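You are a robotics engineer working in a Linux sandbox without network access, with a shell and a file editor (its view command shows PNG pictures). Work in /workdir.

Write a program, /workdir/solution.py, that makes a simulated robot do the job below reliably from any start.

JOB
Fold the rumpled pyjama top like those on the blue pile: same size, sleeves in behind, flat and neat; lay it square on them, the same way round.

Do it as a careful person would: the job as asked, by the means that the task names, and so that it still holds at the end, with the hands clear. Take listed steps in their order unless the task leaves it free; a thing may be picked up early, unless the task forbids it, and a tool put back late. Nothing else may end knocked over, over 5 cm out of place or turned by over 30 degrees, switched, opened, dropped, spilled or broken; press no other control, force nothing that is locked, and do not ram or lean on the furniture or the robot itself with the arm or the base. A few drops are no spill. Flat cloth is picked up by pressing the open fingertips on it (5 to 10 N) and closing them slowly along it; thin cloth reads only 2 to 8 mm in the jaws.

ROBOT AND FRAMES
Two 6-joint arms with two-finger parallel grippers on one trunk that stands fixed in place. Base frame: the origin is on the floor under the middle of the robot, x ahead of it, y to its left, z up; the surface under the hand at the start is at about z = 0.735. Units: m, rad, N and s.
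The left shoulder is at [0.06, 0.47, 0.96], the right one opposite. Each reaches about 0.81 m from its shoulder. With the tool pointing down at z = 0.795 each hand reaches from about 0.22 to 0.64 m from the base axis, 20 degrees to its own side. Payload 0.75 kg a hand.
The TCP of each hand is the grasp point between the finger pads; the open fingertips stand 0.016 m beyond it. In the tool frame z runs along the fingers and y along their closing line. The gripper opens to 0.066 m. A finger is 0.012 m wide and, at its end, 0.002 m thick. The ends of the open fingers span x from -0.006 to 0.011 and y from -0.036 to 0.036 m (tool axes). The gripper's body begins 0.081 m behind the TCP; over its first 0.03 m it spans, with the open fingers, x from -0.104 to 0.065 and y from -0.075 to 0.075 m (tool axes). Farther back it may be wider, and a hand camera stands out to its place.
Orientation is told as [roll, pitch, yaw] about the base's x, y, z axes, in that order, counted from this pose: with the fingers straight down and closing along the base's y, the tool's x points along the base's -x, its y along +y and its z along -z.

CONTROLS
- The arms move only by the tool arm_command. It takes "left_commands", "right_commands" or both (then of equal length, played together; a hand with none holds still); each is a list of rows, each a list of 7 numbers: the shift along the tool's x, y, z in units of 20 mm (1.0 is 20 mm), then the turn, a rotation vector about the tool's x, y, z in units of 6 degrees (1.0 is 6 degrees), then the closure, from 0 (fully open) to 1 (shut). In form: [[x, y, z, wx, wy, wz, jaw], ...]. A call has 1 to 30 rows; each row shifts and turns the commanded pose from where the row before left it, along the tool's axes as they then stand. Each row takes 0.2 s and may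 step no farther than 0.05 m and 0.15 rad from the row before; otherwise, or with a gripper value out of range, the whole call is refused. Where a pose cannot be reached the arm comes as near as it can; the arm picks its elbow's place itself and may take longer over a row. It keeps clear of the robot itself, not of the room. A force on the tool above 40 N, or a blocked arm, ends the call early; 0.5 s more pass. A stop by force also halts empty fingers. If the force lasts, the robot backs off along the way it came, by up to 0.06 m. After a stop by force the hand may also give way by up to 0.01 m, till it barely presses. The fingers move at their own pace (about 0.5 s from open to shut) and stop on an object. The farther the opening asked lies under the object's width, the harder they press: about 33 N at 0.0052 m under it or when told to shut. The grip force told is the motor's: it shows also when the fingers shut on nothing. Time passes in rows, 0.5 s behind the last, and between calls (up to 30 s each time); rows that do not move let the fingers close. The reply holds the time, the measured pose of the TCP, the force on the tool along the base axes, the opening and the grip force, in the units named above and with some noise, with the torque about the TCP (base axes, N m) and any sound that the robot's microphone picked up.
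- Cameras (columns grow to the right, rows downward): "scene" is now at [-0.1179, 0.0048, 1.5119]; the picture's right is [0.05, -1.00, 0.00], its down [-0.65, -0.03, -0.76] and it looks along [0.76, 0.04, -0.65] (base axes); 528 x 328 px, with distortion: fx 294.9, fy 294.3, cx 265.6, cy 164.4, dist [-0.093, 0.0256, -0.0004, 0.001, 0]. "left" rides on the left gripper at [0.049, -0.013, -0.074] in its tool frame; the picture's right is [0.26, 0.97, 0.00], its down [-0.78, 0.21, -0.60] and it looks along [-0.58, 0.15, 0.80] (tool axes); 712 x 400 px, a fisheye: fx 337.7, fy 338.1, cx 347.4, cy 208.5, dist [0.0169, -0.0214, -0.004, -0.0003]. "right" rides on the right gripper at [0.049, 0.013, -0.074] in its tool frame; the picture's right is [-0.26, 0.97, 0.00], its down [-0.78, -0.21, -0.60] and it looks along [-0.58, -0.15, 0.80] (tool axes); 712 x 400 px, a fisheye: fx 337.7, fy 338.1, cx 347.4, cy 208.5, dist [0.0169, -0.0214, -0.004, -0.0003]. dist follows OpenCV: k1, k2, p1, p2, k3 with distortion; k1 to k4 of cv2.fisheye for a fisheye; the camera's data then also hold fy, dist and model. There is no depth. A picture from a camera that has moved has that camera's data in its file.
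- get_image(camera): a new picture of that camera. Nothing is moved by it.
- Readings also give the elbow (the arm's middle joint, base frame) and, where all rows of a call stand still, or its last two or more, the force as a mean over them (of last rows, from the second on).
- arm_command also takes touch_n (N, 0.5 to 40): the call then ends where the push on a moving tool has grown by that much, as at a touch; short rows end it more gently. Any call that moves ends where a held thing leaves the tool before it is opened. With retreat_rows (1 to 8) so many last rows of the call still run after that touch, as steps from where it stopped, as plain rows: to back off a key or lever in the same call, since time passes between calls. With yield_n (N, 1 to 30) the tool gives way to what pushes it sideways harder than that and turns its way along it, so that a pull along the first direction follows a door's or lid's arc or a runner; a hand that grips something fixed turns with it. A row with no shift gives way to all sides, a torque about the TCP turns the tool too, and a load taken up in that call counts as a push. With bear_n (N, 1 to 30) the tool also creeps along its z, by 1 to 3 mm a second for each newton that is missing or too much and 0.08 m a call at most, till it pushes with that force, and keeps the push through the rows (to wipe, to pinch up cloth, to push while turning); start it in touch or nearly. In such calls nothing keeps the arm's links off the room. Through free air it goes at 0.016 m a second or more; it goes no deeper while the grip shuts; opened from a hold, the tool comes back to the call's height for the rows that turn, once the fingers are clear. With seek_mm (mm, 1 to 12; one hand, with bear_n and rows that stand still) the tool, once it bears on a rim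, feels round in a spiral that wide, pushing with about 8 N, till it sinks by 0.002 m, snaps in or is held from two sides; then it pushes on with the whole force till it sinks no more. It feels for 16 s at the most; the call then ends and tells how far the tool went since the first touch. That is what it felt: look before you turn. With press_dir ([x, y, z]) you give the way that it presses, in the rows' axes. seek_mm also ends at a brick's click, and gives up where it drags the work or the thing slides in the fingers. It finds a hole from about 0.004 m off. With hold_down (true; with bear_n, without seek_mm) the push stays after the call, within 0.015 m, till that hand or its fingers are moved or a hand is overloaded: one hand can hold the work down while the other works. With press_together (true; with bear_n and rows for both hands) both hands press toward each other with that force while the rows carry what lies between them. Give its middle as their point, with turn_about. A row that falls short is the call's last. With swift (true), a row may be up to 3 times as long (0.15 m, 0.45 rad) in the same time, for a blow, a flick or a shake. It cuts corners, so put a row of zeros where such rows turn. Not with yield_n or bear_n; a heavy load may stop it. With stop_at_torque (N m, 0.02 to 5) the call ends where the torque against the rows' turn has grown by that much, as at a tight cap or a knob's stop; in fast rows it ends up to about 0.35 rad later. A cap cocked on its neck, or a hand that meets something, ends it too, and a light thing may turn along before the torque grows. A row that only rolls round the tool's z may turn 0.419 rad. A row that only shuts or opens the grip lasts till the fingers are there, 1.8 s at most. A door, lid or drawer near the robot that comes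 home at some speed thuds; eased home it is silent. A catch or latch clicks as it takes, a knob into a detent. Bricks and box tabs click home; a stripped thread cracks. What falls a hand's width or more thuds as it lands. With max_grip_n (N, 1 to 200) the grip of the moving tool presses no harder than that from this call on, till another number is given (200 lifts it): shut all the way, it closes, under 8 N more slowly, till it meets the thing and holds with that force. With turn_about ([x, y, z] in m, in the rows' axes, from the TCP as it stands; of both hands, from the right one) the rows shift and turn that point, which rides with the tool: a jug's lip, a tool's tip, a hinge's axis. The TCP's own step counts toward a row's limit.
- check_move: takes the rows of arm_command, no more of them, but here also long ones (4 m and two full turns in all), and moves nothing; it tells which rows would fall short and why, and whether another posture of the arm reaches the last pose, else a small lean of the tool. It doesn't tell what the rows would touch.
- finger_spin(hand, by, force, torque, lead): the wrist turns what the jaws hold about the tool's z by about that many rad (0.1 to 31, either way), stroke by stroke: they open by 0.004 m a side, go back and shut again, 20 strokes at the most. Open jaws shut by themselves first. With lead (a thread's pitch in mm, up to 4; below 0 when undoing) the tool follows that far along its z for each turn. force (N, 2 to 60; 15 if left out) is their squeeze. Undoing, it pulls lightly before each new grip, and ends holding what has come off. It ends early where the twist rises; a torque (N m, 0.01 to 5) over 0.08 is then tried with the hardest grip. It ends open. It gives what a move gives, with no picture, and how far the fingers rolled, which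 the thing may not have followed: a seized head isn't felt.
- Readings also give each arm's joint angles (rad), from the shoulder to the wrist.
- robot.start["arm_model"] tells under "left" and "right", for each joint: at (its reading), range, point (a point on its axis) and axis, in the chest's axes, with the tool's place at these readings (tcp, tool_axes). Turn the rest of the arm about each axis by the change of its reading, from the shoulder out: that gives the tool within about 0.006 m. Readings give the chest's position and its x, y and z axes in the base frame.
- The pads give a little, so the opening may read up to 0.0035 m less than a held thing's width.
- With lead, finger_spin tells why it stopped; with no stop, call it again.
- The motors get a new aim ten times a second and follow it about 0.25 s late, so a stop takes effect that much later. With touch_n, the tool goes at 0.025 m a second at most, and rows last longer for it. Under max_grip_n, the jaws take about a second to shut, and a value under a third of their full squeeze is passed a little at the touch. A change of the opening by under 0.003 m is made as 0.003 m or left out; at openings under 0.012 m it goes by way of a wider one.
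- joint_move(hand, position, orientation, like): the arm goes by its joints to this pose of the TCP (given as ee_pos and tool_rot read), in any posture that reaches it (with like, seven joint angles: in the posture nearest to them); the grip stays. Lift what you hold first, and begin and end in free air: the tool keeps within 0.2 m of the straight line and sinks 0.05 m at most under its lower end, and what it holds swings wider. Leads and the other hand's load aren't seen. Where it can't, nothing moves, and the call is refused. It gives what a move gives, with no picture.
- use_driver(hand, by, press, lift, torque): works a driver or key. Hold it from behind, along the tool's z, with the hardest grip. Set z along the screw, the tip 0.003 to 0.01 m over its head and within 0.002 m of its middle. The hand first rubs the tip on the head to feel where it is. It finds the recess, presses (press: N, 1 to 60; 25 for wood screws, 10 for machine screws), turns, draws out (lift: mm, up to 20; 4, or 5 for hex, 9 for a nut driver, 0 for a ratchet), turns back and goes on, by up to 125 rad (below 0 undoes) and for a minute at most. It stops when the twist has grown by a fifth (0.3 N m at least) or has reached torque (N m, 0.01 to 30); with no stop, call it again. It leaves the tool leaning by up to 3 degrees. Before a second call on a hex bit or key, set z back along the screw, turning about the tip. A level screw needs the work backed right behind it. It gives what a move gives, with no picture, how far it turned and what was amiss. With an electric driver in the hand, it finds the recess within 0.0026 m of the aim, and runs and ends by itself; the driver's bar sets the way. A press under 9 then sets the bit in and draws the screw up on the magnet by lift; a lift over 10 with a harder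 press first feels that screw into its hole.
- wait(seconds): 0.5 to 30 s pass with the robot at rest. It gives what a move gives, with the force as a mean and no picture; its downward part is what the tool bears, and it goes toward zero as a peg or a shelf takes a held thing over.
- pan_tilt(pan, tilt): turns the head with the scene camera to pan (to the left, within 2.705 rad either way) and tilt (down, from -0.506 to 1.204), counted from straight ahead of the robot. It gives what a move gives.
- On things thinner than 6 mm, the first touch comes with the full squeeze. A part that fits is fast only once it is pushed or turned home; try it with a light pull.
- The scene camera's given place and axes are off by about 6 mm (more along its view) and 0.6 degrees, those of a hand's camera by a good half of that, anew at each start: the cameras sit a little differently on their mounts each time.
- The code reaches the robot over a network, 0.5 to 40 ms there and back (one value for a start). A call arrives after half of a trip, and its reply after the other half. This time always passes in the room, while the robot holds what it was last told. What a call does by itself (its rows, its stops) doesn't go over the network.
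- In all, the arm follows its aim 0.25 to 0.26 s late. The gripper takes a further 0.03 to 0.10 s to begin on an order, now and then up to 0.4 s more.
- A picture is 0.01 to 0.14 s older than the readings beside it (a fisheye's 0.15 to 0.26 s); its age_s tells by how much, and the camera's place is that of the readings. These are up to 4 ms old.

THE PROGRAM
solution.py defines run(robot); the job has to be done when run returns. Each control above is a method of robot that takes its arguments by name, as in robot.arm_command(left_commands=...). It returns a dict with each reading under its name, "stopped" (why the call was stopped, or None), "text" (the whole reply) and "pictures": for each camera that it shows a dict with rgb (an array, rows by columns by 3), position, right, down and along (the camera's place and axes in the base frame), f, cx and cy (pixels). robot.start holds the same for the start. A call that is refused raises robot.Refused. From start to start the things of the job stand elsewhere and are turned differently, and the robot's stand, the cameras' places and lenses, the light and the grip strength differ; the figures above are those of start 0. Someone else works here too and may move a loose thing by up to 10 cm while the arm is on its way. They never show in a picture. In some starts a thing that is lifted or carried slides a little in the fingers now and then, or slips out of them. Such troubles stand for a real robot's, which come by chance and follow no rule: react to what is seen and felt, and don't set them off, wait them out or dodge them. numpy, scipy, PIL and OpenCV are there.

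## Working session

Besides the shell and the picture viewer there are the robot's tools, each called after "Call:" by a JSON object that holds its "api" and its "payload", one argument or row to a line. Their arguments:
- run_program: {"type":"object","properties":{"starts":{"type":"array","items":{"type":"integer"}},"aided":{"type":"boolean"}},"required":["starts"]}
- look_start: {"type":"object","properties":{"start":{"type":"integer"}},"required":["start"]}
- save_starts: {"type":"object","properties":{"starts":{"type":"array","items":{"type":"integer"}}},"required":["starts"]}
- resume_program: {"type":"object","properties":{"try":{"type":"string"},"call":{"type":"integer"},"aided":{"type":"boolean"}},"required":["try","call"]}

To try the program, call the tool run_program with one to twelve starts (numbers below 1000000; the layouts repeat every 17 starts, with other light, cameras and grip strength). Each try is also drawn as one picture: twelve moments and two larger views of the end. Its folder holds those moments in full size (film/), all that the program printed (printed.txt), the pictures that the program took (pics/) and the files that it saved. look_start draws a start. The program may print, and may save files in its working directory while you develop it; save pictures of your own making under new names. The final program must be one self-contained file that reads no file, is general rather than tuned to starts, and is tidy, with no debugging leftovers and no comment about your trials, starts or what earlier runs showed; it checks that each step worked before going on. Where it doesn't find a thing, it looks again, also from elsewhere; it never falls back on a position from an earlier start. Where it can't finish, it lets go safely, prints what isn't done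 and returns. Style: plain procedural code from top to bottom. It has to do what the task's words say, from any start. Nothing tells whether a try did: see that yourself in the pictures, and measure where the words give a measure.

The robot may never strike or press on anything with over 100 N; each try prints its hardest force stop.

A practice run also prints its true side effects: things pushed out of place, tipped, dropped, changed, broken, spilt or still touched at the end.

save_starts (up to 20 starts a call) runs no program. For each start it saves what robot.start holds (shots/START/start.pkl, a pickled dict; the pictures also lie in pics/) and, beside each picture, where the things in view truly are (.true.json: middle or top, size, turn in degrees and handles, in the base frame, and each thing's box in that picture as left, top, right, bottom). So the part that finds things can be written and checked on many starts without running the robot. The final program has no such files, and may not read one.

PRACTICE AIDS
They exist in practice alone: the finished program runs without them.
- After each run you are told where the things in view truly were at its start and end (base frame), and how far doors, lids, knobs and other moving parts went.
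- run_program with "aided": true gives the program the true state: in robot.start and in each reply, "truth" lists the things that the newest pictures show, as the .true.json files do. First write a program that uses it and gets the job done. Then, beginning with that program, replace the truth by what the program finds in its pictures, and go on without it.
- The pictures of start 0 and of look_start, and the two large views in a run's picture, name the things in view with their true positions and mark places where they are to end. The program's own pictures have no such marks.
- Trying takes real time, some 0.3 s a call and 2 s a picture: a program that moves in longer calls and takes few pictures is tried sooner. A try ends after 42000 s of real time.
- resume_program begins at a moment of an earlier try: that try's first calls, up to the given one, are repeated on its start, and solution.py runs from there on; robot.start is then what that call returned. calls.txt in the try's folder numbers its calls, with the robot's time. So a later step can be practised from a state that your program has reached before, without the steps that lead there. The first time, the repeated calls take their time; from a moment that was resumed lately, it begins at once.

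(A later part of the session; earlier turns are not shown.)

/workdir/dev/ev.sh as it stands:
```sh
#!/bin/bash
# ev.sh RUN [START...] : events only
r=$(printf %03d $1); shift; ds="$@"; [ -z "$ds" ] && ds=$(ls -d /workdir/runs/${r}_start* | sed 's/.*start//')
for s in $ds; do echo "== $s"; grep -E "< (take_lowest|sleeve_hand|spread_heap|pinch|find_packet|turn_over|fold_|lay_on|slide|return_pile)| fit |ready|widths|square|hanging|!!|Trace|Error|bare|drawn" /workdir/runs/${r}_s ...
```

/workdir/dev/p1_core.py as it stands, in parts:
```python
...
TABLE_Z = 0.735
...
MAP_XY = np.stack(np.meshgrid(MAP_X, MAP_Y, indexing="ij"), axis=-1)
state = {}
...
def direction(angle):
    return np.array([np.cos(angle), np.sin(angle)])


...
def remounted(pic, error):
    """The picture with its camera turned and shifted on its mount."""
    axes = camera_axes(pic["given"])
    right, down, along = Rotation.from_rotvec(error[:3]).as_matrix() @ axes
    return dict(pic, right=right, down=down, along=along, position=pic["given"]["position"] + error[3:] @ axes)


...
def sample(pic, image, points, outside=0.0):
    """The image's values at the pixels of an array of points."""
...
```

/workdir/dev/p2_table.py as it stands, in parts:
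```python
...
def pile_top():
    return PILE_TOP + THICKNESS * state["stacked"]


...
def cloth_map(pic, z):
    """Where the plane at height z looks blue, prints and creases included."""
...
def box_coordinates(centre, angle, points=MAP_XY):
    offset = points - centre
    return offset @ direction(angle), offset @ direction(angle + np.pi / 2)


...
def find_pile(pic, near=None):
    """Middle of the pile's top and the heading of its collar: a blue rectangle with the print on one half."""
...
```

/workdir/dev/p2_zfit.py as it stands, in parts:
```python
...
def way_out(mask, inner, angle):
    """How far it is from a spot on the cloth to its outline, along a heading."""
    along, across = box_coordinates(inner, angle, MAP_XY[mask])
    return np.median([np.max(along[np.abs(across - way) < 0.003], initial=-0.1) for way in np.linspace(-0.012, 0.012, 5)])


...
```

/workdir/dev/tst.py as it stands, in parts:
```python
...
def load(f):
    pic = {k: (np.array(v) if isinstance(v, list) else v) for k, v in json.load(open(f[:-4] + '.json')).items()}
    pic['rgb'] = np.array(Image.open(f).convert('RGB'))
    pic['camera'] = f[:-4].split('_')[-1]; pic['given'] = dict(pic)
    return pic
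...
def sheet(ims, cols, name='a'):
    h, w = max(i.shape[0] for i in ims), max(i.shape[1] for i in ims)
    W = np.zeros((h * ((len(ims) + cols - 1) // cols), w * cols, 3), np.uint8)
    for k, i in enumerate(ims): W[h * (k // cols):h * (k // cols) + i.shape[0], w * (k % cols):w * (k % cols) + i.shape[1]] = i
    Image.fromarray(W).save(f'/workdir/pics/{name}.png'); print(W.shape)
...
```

View /workdir/pics/a.png

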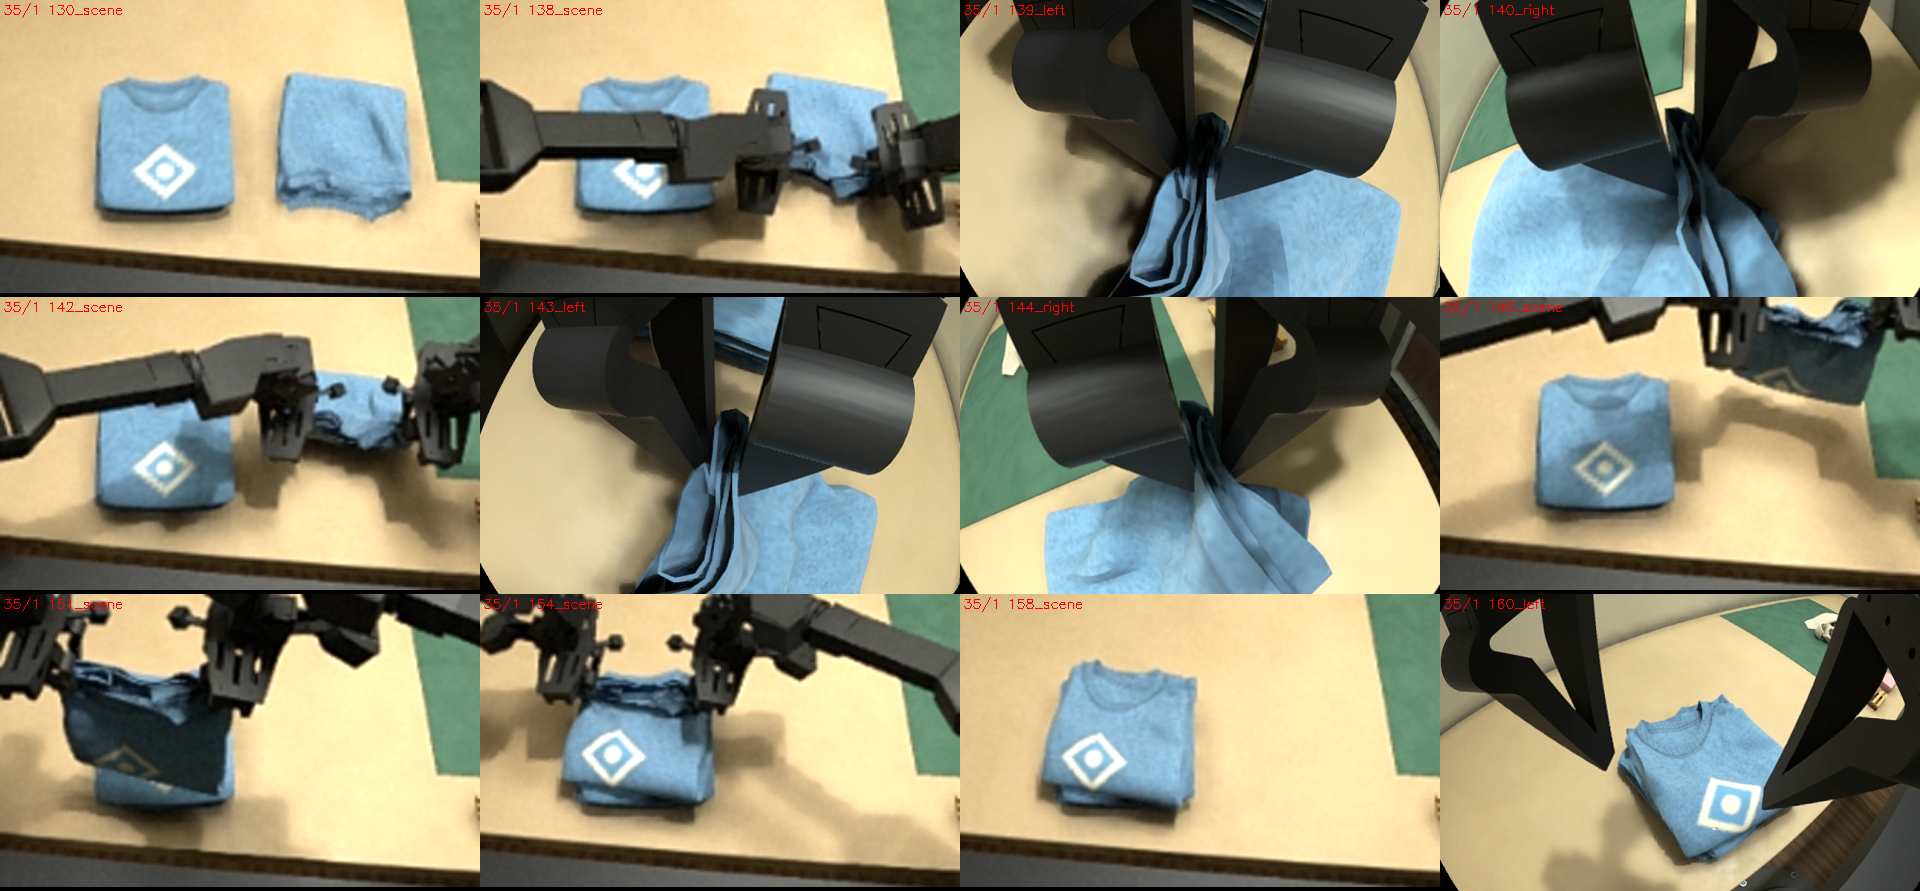

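View /workdir/runs/035_start1/film.png

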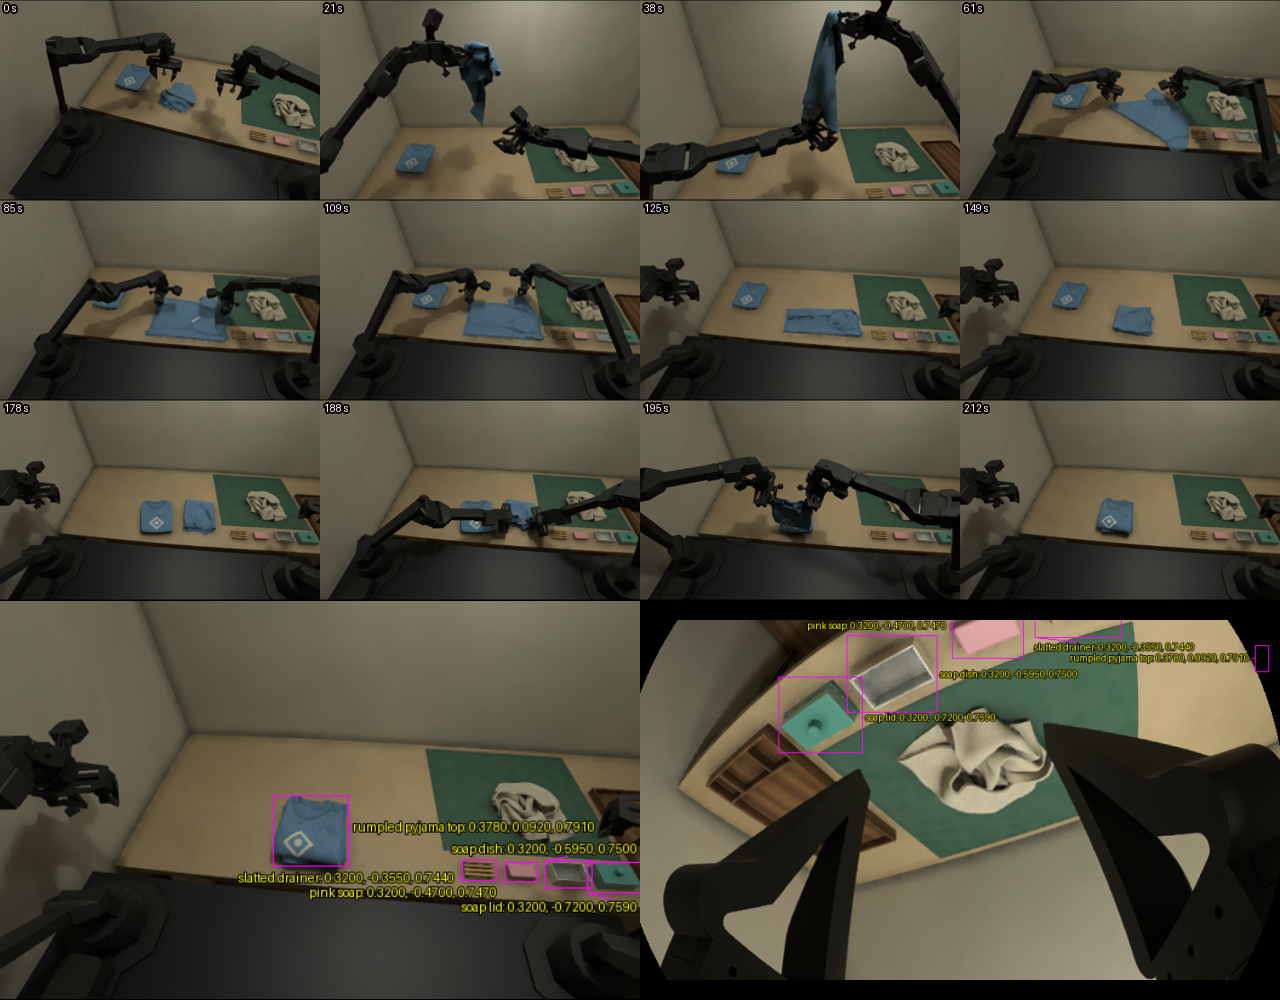

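```bash
cd /workdir/dev; cat tst.py; grep -E "pic \['(130|138|146|151|154|158)" /workdir/runs/035_start1/log.txt | cut -c1-250; cat > /tmp/v.py <<'EOF'
exec(open('/workdir/dev/tst.py').read())
run='/workdir/runs/035_start1'
ims=[]
def top(n,z):
    p=load(glob.glob(f'{run}/pics/{n}_*.png')[0])
    x,y=np.meshgrid(np.arange(0.58,0.22,-0.00075),np.arange(0.25,-0.29,-0.00075),indexing='ij')
    return np.clip(sample(p,p['rgb'],np.dstack([x,y,np.full(x.shape,z)]))*1.7,0,255).astype(np.uint8)
def wall(n,x0):
    p=load(glob.glob(f'{run}/pics/{n}_*.png')[0])
    z,y=np.meshgrid(np.arange(1.07,0.71,-0.00075),np.arange(0.25,-0.29,-0.00075),indexing='ij')
    return np.clip(sample(p,p['rgb'],np.dstack([np.full(z.shape,x0),y,z]))*2.2,0,255).astype(np.uint8)
sheet([top(130,0.745),top(130,0.777),wall(146,0.445),wall(151,0.29),top(154,0.79),top(158,0.79)],2)
EOF
python3 /tmp/v.py
```

```text
import sys, json, glob, pickle, numpy as np, cv2
from PIL import Image
np.set_printoptions(precision=3, suppress=True, linewidth=200)
for _f in sorted(glob.glob('/workdir/dev/p[0-9]_*.py')): exec(compile(open(_f).read(), _f, 'exec'))
def load(f):
    pic = {k: (np.array(v) if isinstance(v, list) else v) for k, v in json.load(open(f[:-4] + '.json')).items()}
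    pic['rgb'] = np.array(Image.open(f).convert('RGB'))
    pic['camera'] = f[:-4].split('_')[-1]; pic['given'] = dict(pic)
    return pic
def setup(start):
    st = pickle.load(open(f'/workdir/shots/{start}/start.pkl', 'rb'))
    state.update(cast={}, mount=np.zeros(6), sightings=[])
    P = {}
    for c, p in st['pictures'].items():
        P[c] = dict(p, camera=c); learn_table_colour(P[c])
    return P
def sheet(ims, cols, name='a'):
    h, w = max(i.shape[0] for i in ims), max(i.shape[1] for i in ims)
    W = np.zeros((h * ((len(ims) + cols - 1) // cols), w * cols, 3), np.uint8)
    for k, i in enumerate(ims): W[h * (k // cols):h * (k // cols) + i.shape[0], w * (k % cols):w * (k % cols) + i.shape[1]] = i
    Image.fromarray(W).save(f'/workdir/pics/{name}.png'); print(W.shape)
def outline(img, m, col=(255, 0, 0)):
    img = np.ascontiguousarray(img).astype(np.uint8)
    cv2.drawContours(img, cv2.findContours(m.astype(np.uint8), cv2.RETR_LIST, cv2.CHAIN_APPROX_NONE)[0], -1, col, 1)
    return img
import re, os
def pics_of(run):
    """[(name, truth 5x3 or None)] from a run's log"""
    out = []
    for l in open(run + '/log.txt'):
        m = re.search(r"pic \['(\w+)'\](.*)", l)
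        if m:
            nums = [float(x) for x in re.findall(r'-?\d+\.?\d*', m.group(2))]
            out.append((m.group(1), np.array(nums[:15]).reshape(5, 3) if len(nums) >= 15 else None))
    return out
def setup_run(run):
    state.update(cast={}, mount=np.zeros(6), sightings=[])
    for c in ('scene', 'left', 'right'): learn_table_colour(load(f'{run}/pics/000_{c}.png'))
COL = [(255,0,0),(255,128,0),(0,255,0),(255,255,0),(255,0,255)]
def marked(pic, T, gain=1.0):
    im = np.clip(pic['rgb'] * gain, 0, 255).astype(np.uint8).copy()
    if T is not None:
        for k, q in enumerate(project(pic, T)): cv2.circle(im, tuple(int(v) for v in q), 2 if pic['camera'] == 'scene' else 5, COL[k], -1)
    return im
def top_view(pic, T=None, z=0.74, x=(0.2, 0.8), y=(-0.4, 0.3), cell=0.00125):
    g = np.stack(np.meshgrid(np.arange(x[1], x[0], -cell), np.arange(y[1], y[0], -cell), [z], indexing='ij'), -1)[:, :, 0]
    im = sample(pic, pic['rgb'], g); im = np.clip(im * min(2.2, 200 / np.percentile(im, 85)), 0, 255).astype(np.uint8)
    if T is not None:
        for k, q in enumerate(T): cv2.circle(im, (int((y[1] - q[1]) / cell), int((x[1] - q[0]) / cell)), 3, COL[k], -1)
    return im
def map_image(pic, z=0.738, points=None):
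    im = sample(pic, pic['rgb'], map_points(z) if points is None else points)
    return np.clip(im * min(2.5, 200 / np.percentile(im, 88)), 0, 255).astype(np.uint8)
def cellxy(p): return np.round((np.asarray(p)[..., ::-1] - MAP_XY[0, 0, ::-1]) / CELL).astype(np.int32)
def draw_fit(im, fit, folded=(), col=(255, 0, 0)):
    cv2.polylines(im, [cellxy(on_top(fit, [(s * a, b) for s in (1, -1) for (a, b), _ in half_shape(s, folded)[::s]]))], True, col, 1)
def upright(im, text=''):
    im = np.ascontiguousarray(im[::-1, ::-1][50:, 130:520])
    for k, t in enumerate(text.split('\n')): cv2.putText(im, t, (3, 13 + 14 * k), 0, 0.42, (0, 0, 0))
    return im
def shows(fit): return f"{fit['score']:.2f} s{fit['scale'].round(2)}\n" + '\n'.join(' '.join(f"{n[:3]}{fit['shows'].get((n, s), 0):.1f}" for n in ('neck', 'shoulder', 'sleeve', 'side', 'hem')) for s in (1, -1))

def view_of(run, name, z=0.738):
    state.update(pickle.load(open(run + '/state.pkl', 'rb')))
    pic = remounted(load(f'{run}/pics/{name}.png'), state['mount'])
    mask, blue = cloth_map(pic, z); hidden = pile_shadow(pic, state['pile'], z, 0.012)
    mask = largest(ndimage.binary_opening(mask & ~hidden, np.ones((3, 3))))
    return dict(pic=pic, mask=mask, print=print_map(mask, blue), hidden=hidden, z=z)
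 177.8   881   #2 pic ['130_scene'] [[0.342, -0.12, 0.742], [0.335, -0.176, 0.742], [0.422, -0.124, 0.746], [0.392, -0.219, 0.741]] [0.326, -0.133, 0.737] 0.26 pile
 187.5   923   #9 pic ['138_scene'] [[0.363, -0.125, 0.77], [0.342, -0.183, 0.757], [0.425, -0.124, 0.752], [0.395, -0.211, 0.738]] [0.363, -0.137, 0.747] 0.22 pile (0.401, 0.091, 0.766, 7.0) (0.412, 0.101, 0.745, 5.0)
 191.1   970   #17 pic ['146_scene'] [[0.419, -0.127, 0.973], [0.418, -0.184, 0.978], [0.465, -0.133, 0.905], [0.434, -0.216, 0.924]] [0.42, -0.14, 0.959] 0.1 pile (0.401, 0.091, 0.766, 7.0) (0.412, 0.101, 0.745, 5.0)
 195.0  1012   #22 pic ['151_scene'] [[0.277, 0.122, 1.008], [0.27, 0.057, 1.001], [0.303, 0.125, 0.931], [0.277, 0.027, 0.944]] [0.275, 0.109, 0.989] 0.07 pile (0.401, 0.091, 0.766, 7.0) (0.412, 0.101, 0.745, 5.0)
 198.6  1066   #25 pic ['154_scene'] [[0.415, 0.124, 0.825], [0.413, 0.058, 0.82], [0.392, 0.123, 0.783], [0.398, 0.03, 0.795]] [0.415, 0.11, 0.808] 0.19 pile (0.401, 0.091, 0.766, 7.0) (0.412, 0.101, 0.745, 5.0)
 206.4  1102   #29 pic ['158_scene'] [[0.48, 0.112, 0.793], [0.478, 0.059, 0.787], [0.391, 0.124, 0.783], [0.395, 0.029, 0.8]] [0.475, 0.094, 0.788] 0.26 pile
(1443, 1440, 3)
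```

View /workdir/pics/a.png

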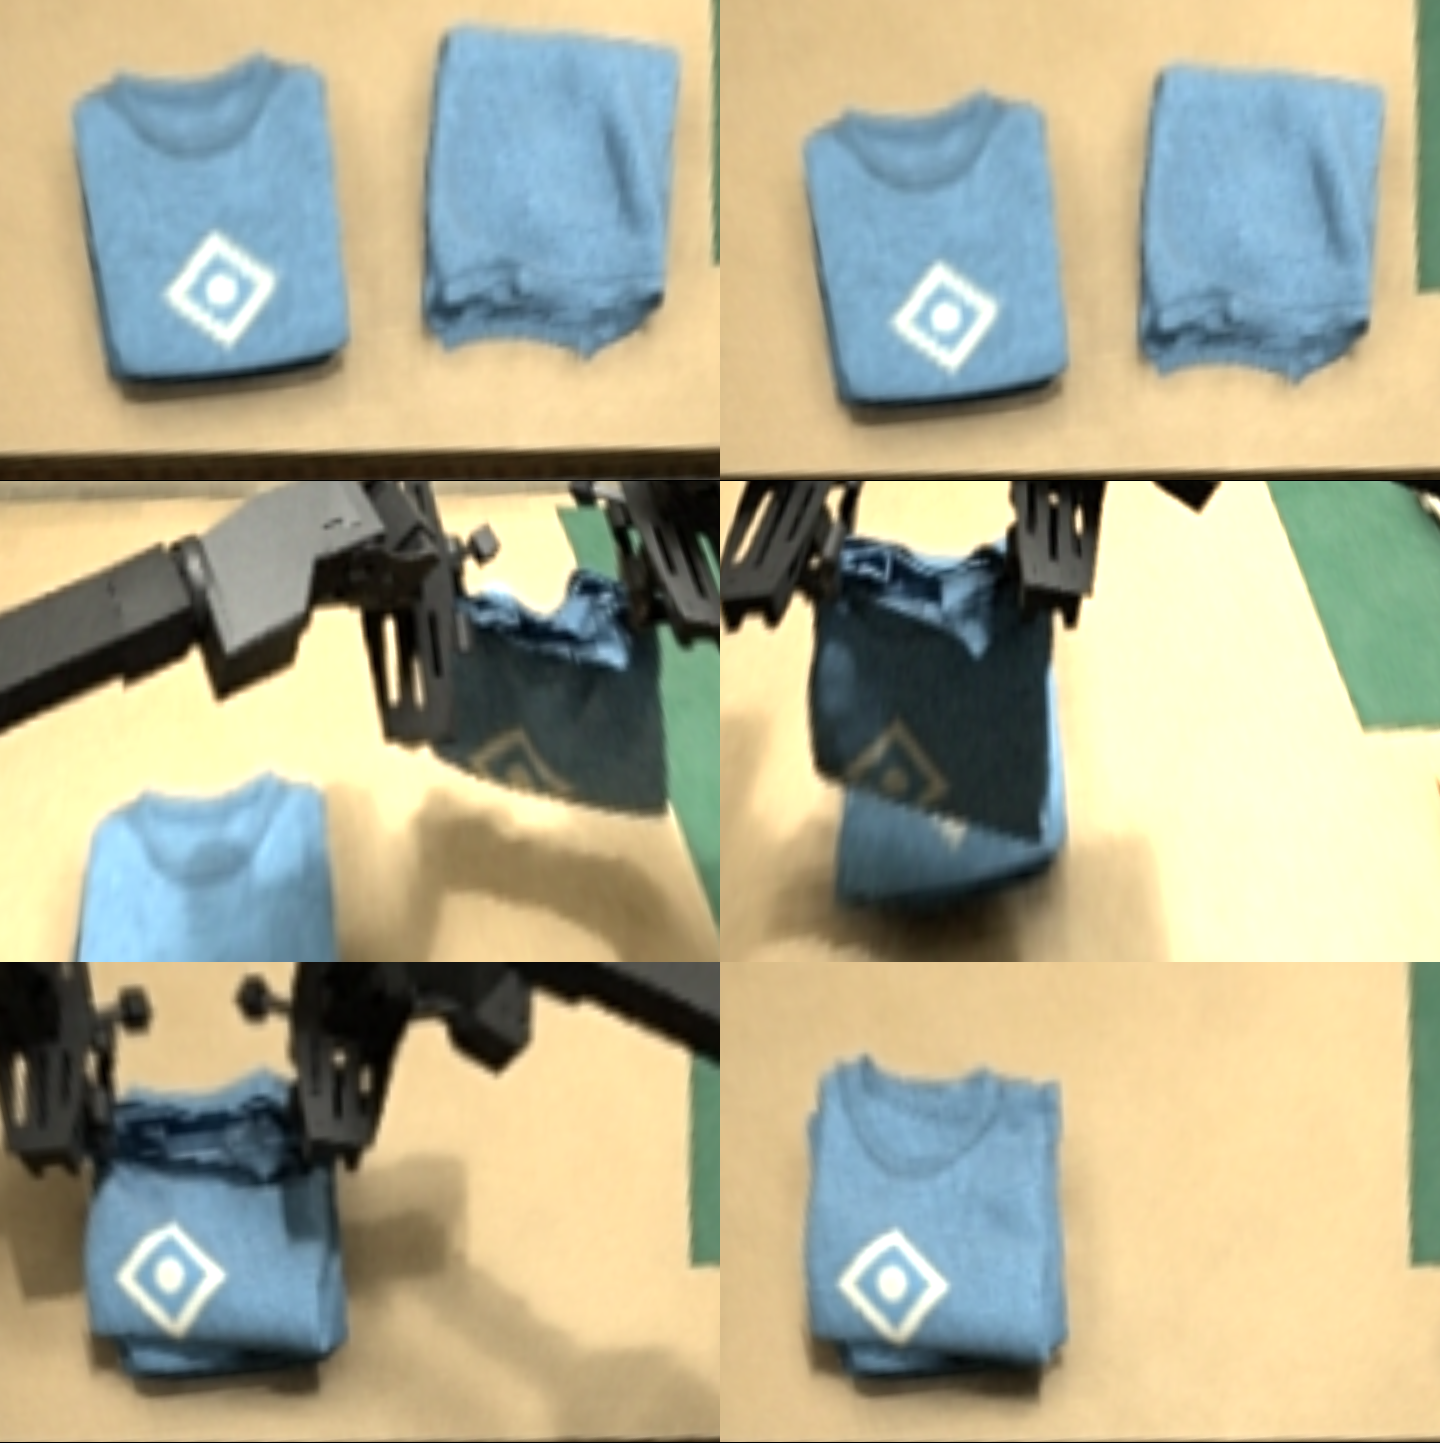

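```bash
cd /workdir/dev; cat > /tmp/v.py <<'EOF'
exec(open('/workdir/dev/tst.py').read())
def note(*a): pass
def footprint(pic, pile):
    mask = cloth_map(pic, pile_top() - 0.004)[0] & cloth_map(pic, TABLE_Z + 0.012)[0]
    labels, _ = ndimage.label(ndimage.binary_opening(mask, np.ones((3, 3))))
    return labels == labels.flat[np.linalg.norm(MAP_XY - pile["centre"], axis=-1).argmin()]
def refine(pic, pile):
    mask = footprint(pic, pile)
    centre, angle = pile['centre'], pile['angle']
    for _ in range(2):
        steps = np.linspace(-0.07, 0.07, 8)
        reach = np.array([[way_out(mask, centre + s * direction(angle + (k + 1) * np.pi / 2), angle + k * np.pi / 2) for s in steps * (0.8 if k % 2 == 0 else 1)] for k in range(4)])
        slopes = [np.polyfit(steps * (0.8 if k % 2 == 0 else 1), reach[k], 1)[0] for k in range(4)]
        m = reach.mean(axis=1)
        centre = centre + (m[0] - m[2]) / 2 * direction(angle) + (m[1] - m[3]) / 2 * direction(angle + np.pi / 2)
        angle -= np.mean(slopes[1:])
    return centre, angle, m[:2] + m[2:], np.degrees(slopes)
E=[]
for run in sorted(glob.glob('/workdir/runs/03[0245]_start*')):
    S = pickle.load(open(run + '/state.pkl', 'rb')); state.update(S); state['stacked'] = False
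    rows = []
    for l in open(run + '/log.txt'):
        m = re.search(r"pic \['(\w+scene)'\].* pile \((.*)\) \((.*)\)", l)
        if m: rows.append((m.group(1), np.array(eval(m.group(2))), np.array(eval(m.group(3)))))
    pick = [rows[0]] + [r for r in rows if abs(r[1][1] - rows[0][1][1]) > 0.1][:1]
    for name, a, b in pick:
        if name != rows[0][0]:
            n = int(name.split('_')[0]); fs = sorted(f for f in glob.glob(f'{run}/pics/*scene.png') if n - 9 < int(os.path.basename(f).split('_')[0]) < n)
            if not fs: continue
            name = os.path.basename(fs[-1])[:-4]
        pic = remounted(load(f'{run}/pics/{name}.png'), state['mount'])
        p = find_pile(pic)
        c, ang, size, sl = refine(pic, p)
        e = lambda c, ang: np.array([*np.array(box_coordinates(a[:2], np.radians(a[3]), c)) * 1000, np.degrees(ang) - a[3]])
        print(run[-11:], name, a[[0, 1, 3]], 'lower', np.round(e(b[:2], np.radians(b[3]))), 'rough', np.round(e(p['centre'], p['angle'])), 'fine', np.round(e(c, ang)), size, np.round(sl))
        E.append([*e(p['centre'], p['angle']), *e(c, ang)])
print(np.median(E, 0), np.std(E, 0))
EOF
python3 /tmp/v.py
```

```text
/030_start1 003_scene [ 0.54   0.405 -4.   ] lower [10. -0. -3.] rough [-20.   2.  -1.] fine [-13.   9.  -1.] [0.196 0.168] [-1. -3.  0.  5.]
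/030_start1 206_scene [0.396 0.093 6.   ] lower [13.  8. -3.] rough [-16.   5.  -6.] fine [-11.   6.  -1.] [0.2   0.178] [-0. -2.  0.  0.]
/030_start3 003_scene [0.432 0.344 4.   ] lower [12.  5. -3.] rough [-13.  -7.  -4.] fine [-2. -2. -1.] [0.196 0.168] [-0. -3.  1.  3.]
/030_start6 003_scene [ 0.535  0.391 -6.   ] lower [10. -2. -3.] rough [-11.  -4.  -4.] fine [-5.  4. -1.] [0.193 0.165] [-1. -4.  0.  5.]
/030_start7 003_scene [0.552 0.409 7.   ] lower [13.  7. -3.] rough [-19.   9.  -7.] fine [-12.  16.  -1.] [0.192 0.168] [-2. -4.  2.  3.]
/030_start8 003_scene [0.456 0.407 0.   ] lower [10.  3. -2.] rough [-32. -11.   0.] fine [-29.  -4.  -1.] [0.19  0.164] [-2. -3. -1.  5.]
/030_start9 003_scene [  0.516   0.431 -13.   ] lower [ 9.  1. -2.] rough [-13. -14.  -2.] fine [-10.  -3.  -1.] [0.195 0.166] [-1. -4.  0.  5.]
/032_start0 003_scene [ 0.391  0.321 -3.   ] lower [10.  1. -2.] rough [-15.  -2.   3.] fine [-10.   2.  -1.] [0.197 0.167] [-0. -3.  1.  4.]
/032_start0 169_scene [ 0.398  0.098 -2.   ] lower [11.  1. -3.] rough [-14.   2.   2.] fine [-8.  2. -0.] [0.197 0.172] [-0. -2.  1.  1.]
032_start13 027_scene [ 0.583  0.31  32.   ] lower [ 7.  2. -2.] rough [-8.  8. -2.] fine [-191.  -96.   35.] [1.313 0.912] [ 29. -38.  39. -32.]
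032_start13 135_scene [ 0.386  0.084 -6.   ] lower [11. -1. -2.] rough [-11.   7.   6.] fine [-6.  8. -1.] [0.202 0.174] [-0. -1.  1.  3.]
/032_start2 003_scene [  0.451   0.435 -30.   ] lower [ 5.  7. -3.] rough [-7.  6.  0.] fine [-4. 19. -1.] [0.205 0.173] [ 0. -4. -1.  6.]
/032_start5 003_scene [ 0.475  0.272 23.   ] lower [10.  5. -3.] rough [-21.   0.   2.] fine [-12.   0.  -2.] [0.194 0.175] [ 0. -1.  2.  1.]
/032_start7 003_scene [0.552 0.409 7.   ] lower [13.  7. -3.] rough [-3. 11. -7.] fine [ 6. 17. -1.] [0.196 0.169] [-1. -4.  1.  3.]
/032_start8 003_scene [0.456 0.407 0.   ] lower [10.  3. -2.] rough [-16.  -3.   0.] fine [-13.   7.  -1.] [0.196 0.168] [-1. -3.  1.  5.]
/032_start8 164_scene [0.402 0.093 0.   ] lower [10.  3. -2.] rough [-22.   3.   0.] fine [-13.   3.  -1.] [0.198 0.174] [-1. -2.  1.  1.]
/034_start1 003_scene [ 0.54   0.405 -4.   ] lower [10. -0. -3.] rough [-16.   2.  -1.] fine [-11.  11.  -1.] [0.196 0.169] [-1. -4.  0.  5.]
/034_start1 126_scene [0.401 0.091 7.   ] lower [12.  9. -2.] rough [-17.   3.  -7.] fine [-10.   7.  -1.] [0.2   0.177] [-1. -1.  0. -0.]
034_start10 003_scene [ 0.478  0.344 31.   ] lower [ 8.  1. -2.] rough [-20.  -7.  -1.] fine [-10.  -4.  -1.] [0.191 0.174] [-0. -1.  1. -0.]
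/034_start3 003_scene [0.432 0.344 4.   ] lower [12.  5. -3.] rough [-16.  -3.  -4.] fine [-8.  1. -1.] [0.197 0.168] [-1. -4.  1.  3.]
/034_start4 003_scene [  0.461   0.381 -14.   ] lower [10.  1. -3.] rough [-15.  -9.  -1.] fine [-12.   2.  -1.] [0.196 0.165] [-1. -4.  1.  4.]
/034_start6 003_scene [ 0.535  0.391 -6.   ] lower [10. -2. -3.] rough [-10.  -8.  -4.] fine [ 0. -3. -1.] [0.194 0.165] [-1. -4.  0.  5.]
/034_start9 003_scene [  0.516   0.431 -13.   ] lower [ 9.  1. -2.] rough [-13. -14.  -2.] fine [-11.  -4.  -1.] [0.195 0.166] [-1. -4. -0.  5.]
/035_start1 137_scene [0.401 0.091 7.   ] lower [12.  9. -2.] rough [-21.   4.   3.] fine [136. -28.  -7.] [0.758 1.16 ] [-0. -0. -0. -0.]
[-15.442   0.785  -1.    -10.304   1.791  -0.992] [ 5.816  7.107  3.341 47.829 21.705  7.241]
```

```bash
cd /workdir/dev; W=110 ./ev.sh 34 | sed 's/|\([0-9]* fit\)/\n  \1/g' | cut -c1-700; cat hang.py
```

```text
== 1
24 tl=0.267|39 tl=0.412|42 hanging 0.3490566037735849 [0.454 -0.185] 314.17297281603453
  55 fit 0.62 [0.468 -0.304] -73 [1.017 1.008] hem-1:0.0 hem1:0.3 nec-1:0.9 sid-1:0.1 sle-1:0.8|55 ready F up F
  79 fit 0.76 [0.351 -0.305] -98 [1.014 1.011] sid-1:0.6|79 ready F up T
  104 fit 0.93 [0.362 -0.265] -90 [0.981 1.007] hem1:0.9 nec-1:0.7 nec1:0.8|104 ready T up F
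  125 fit 0.87 [0.389 -0.259] -88 [0.985 1. ] hem1:0.9 nec-1:0.8 nec1:0.7 sho-1:0.5|125 widths [0.176 0.172 0.17 0.17 0.158]|138 drawn [-0.01 0.159] {'left': array([0.449, -0.05 ]), 'right': array([0.335, -0.062])}|149 find_packet={centre:[0.388 -0.001], angle:-1.630, size:[0.211 0.179], fill:0.972}|154 bare 0 1334|163 find_packet={centre:[0.427 -0.15 ], angle:3.069, size:[0.217 0.175], fill:0.985}|167 bare 0 1272|176 find_packet={centre:[0.427 -0.15 ], angle:3.069, size:[0.217 0.175], fill:0.984}|186 bare 0 1501|211 square F 0.0 [[8, 26, 22, 2, -2, 0, 2], [4, 12, 18, 18, 18, 14, 10], [6, 2, 0, 2, 2, 0, 2]]|244 bare 0 1201|253 return_pile=T|276 tl=0.267|292 tl=0.430|295 hanging 0.29245283018
  308 fit 0.22 [0.342 -0.256] -95 [1.001 1.037] hem-1:0.0 hem1:0.3 nec-1:0.7 nec1:0.9 sho-1:0.0 sho1:0.1 sid-1:0|308 return_pile=T|
== 10
33 tl=0.269|52 tl=0.432|55 hanging 0.4056603773584906 [0.472 -0.14 ] 321.6486884090025
  69 fit 0.37 [0.476 -0.193] -66 [1.007 0.979] hem-1:0.0 hem1:0.0 nec-1:0.9 nec1:0.7 sid-1:0.0 sid1:0.6 sle-1:0.|69 ready F up F
  94 fit 0.64 [0.373 -0.233] -100 [1.019 0.95 ] hem-1:0.8 hem1:0.9 nec-1:0.6 sid-1:0.6 sle1:0.8|94 ready F up T
  117 fit 0.86 [0.366 -0.242] -90 [0.981 0.959] hem1:0.9 nec-1:0.9 nec1:0.8 sle1:0.9|117 ready F up F
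  140 fit 0.85 [0.376 -0.243] -89 [1.019 0.973] nec-1:0.9 sid1:0.9 sle1:0.4|140 ready F up T
  164 fit 0.85 [0.375 -0.244] -89 [0.988 0.983] sid1:0.9 sle1:0.4|164 ready F up F
  187 fit 0.81 [0.369 -0.244] -89 [1.002 0.971] sle1:0.2|187 ready F up T
  210 fit 0.76 [0.366 -0.244] -91 [1.019 0.97 ] sho-1:0.8 sho1:0.9 sle1:0.0|210 ready F up F|289 tl=0.309|306 tl=0.370|321 tl=0.407|324 hanging 0.32547169811320753 [0.506 0.032] 31.209500278953698|339 spread_heap=F|343 return_pile=T|
== 3
26 tl=0.275|40 tl=0.448|43 hanging 0.33490566037735847 [0.466 -0.139] 320.6962364673286
  55 fit 0.58 [0.502 -0.235] -64 [1.019 0.951] hem-1:0.0 hem1:0.0 sid-1:0.0 sid1:0.8|55 ready F up F
  79 fit 0.75 [0.351 -0.246] -100 [1.016 0.989] hem1:0.9 sid-1:0.5|79 ready F up T
  103 fit 0.88 [0.356 -0.258] -92 [0.982 1.004] nec-1:0.8 nec1:0.9 sid1:0.9 sle1:0.9|103 ready T up F
  125 fit 0.62 [0.386 -0.252] -92 [0.988 1.009] hem1:0.7 sho1:0.8 sid1:0.6|125 widths [0.156 0.156 0.152 0.147 0.148]|158 tl=0.282|174 tl=0.368|189 tl=0.379|206 tl=0.411|209 hanging 0.2641509433962264 [0.147 -0.237] 227.23983249294616|224 tl=0.403|226 hanging 0.24056603773584906 [0.167 -0.212] 235.8355086120043|241 spread_heap=F|269 tl=0.196|289 tl=0.435|292 hanging 0.2358490566037736 [0.491 -0.066] 337.2303276558802|308 tl=0.424|311 hanging 0.2028301886792453 [0.456 -0.072] -0.20157730754011313|327 tl=0.429|330 hanging 0.25471698113207547 [0.267 -0.252] 282.0775040786605|345 tl=0.405|348 hanging 0.23113207547169812 [0.289 -0.261] 288.10910452940743|363 spread_heap=F|368 return_pile=T|
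== 4
26 tl=0.237|42 tl=0.433|45 hanging 0.37264150943396224 [0.481 -0.157] 322.8227771881799
  58 fit 0.30 [0.516 -0.101] -48 [0.999 1.009] hem-1:0.0 hem1:0.0 sid-1:0.0 sid1:0.0 sle-1:0.7 sle1:0.1|108 tl=0.242|122 tl=0.430|125 hanging 0.3018867924528302 [0.406 -0.201] 306.8913405244431
  139 fit 0.48 [0.434 -0.192] -82 [1.016 0.971] hem-1:0.0 hem1:0.2 nec-1:0.9 sho-1:0.8 sid-1:0.0 sle-1:0.0|139 ready F up F
  163 fit 0.87 [0.423 -0.272] -86 [1.019 1.002] hem1:0.9 nec-1:0.1 sho-1:0.8|163 ready F up T
  187 fit 0.83 [0.421 -0.264] -83 [0.988 0.985] hem-1:0.9 sid1:0.9 sle1:0.8|187 ready T up F
  209 fit 0.80 [0.433 -0.264] -86 [0.996 1.004] hem1:0.8|209 widths [0.197 0.181 0.174 0.169 0.154]|250 tl=0.332|270 tl=0.351|286 tl=0.370|299 tl=0.378|324 tl=0.427|327 hanging 0.24056603773584906 [0.11 0.057] 146.36304092189476|342 spread_heap=F|346 return_pile=T|
== 6
11 !! stopped in row 2 (left hand): the held thing left the tool; the commanded pose is now the measured one|31 tl=0.149|46 tl=0.375|59 tl=0.449|62 hanging 0.45754716981132076 [0.465 0.085] 45.72019168112895|77 spread_heap=F|103 tl=0.317|119 tl=0.422|122 hanging 0.37735849056603776 [0.47 -0.126] 330.5853522617618
  135 fit 0.44 [0.49 -0.241] -54 [1.007 0.946] hem-1:0.0 hem1:0.0 nec1:0.7 sid-1:0.0 sid1:0.0 sle1:0.8|182 tl=0.293|197 tl=0.392|199 hanging 0.3584905660377358 [0.446 -0.148] 327.15445880008156
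  212 fit 0.26 [0.48 -0.258] -56 [1.003 0.948] hem-1:0.0 hem1:0.0 nec-1:0.6 nec1:0.6 sho-1:0.6 sid-1:0.0 sid1:0.|254 tl=0.295|287 tl=0.449|290 hanging 0.4528301886792453 [0.524 0.043] 30.49370141284061|305 spread_heap=F|310 return_pile=T|
== 9
25 tl=0.250|42 tl=0.420|45 hanging 0.35377358490566035 [0.462 -0.179] 316.2646998254732
  58 fit 0.56 [0.485 -0.277] -69 [1.017 0.987] hem-1:0.0 hem1:0.0 sid-1:0.0 sid1:0.8 sle-1:0.8|58 ready F up F
  83 fit 0.76 [0.365 -0.243] -92 [1.019 0.976] hem1:0.9 sho-1:0.8 sid-1:0.9 sle1:0.8|83 ready T up T
  107 fit 0.88 [0.364 -0.258] -90 [0.981 0.989] nec-1:0.8 nec1:0.8 sid1:0.9|107 ready T up F
  129 fit 0.86 [0.386 -0.256] -91 [0.981 0.998] hem1:0.7 sid1:0.9|129 widths [0.168 0.168 0.168 0.16 0.148]|165 tl=0.294|184 tl=0.287|199 tl=0.415|201 hanging 0.28773584905660377 [0.084 0.152] 148.91998451062565|217 tl=0.391|219 hanging 0.29245283018867924 [0.135 -0.196] 232.55685251690488|234 tl=0.371|249 spread_heap=F|277 tl=0.245|296 tl=0.399|298 hanging 0.24528301886792453 [0.165 -0.248] 232.68683469021957|314 tl=0.412|317 hanging 0.27358490566037735 [0.131 -0.199] 225.52318892207043|334 tl=0.394|336 hanging 0.29245283018867924 [0.07 0.097] 146.98314229617378|352 tl=0.424|355 hanging 0.2783018867924528 [0.079 0.118] 145.0074403822563|370 spread_heap=F|374 return_pile=T|
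# hang.py RUN START... : all scene pictures taken while the garment is in the air
exec(open('/workdir/dev/tst.py').read())
ims=[]; r=int(sys.argv[1])
for arg in sys.argv[2:]:
    s,*rng=arg.split(':'); a,b=(float(rng[0]),float(rng[1])) if rng else (0,1e9)
    run=f'/workdir/runs/{r:03d}_start{s}'; L=open(run+'/log.txt').read().split('\n')
    for i,l in enumerate(L[:-1]):
        m=re.search(r"^ *([\d.]+).*pic \['(\w+_scene)'\](.*)",l)
        if not m or not a<=float(m.group(1))<=b: continue
        nums=[float(x) for x in re.findall(r'-?\d+\.?\d*',m.group(3).split('pile')[0])]
        p=load(f'{run}/pics/{m.group(2)}.png')
        if p['along'][2]<-0.56: continue
        if os.environ.get('TWO') and 'hanging' not in L[i+1]: continue
        T=np.array(nums[:15]).reshape(5,3) if len(nums)>=15 else None
        im=marked(p,T,min(2.2,200/np.percentile(p['rgb'],85)))[0:300,150:400].copy()
        cv2.putText(im,f'{s} t{float(m.group(1)):.0f} #{m.group(2)[:3]}',(3,294),0,0.5,(255,0,0)); ims.append(im)
sheet(ims,int(os.environ.get('COLS',8)))
```

```bash
cd /workdir/dev; python3 hang.py 34 9:140:370 3:140:363 4:215:342
```

```text
(1500, 2000, 3)
```

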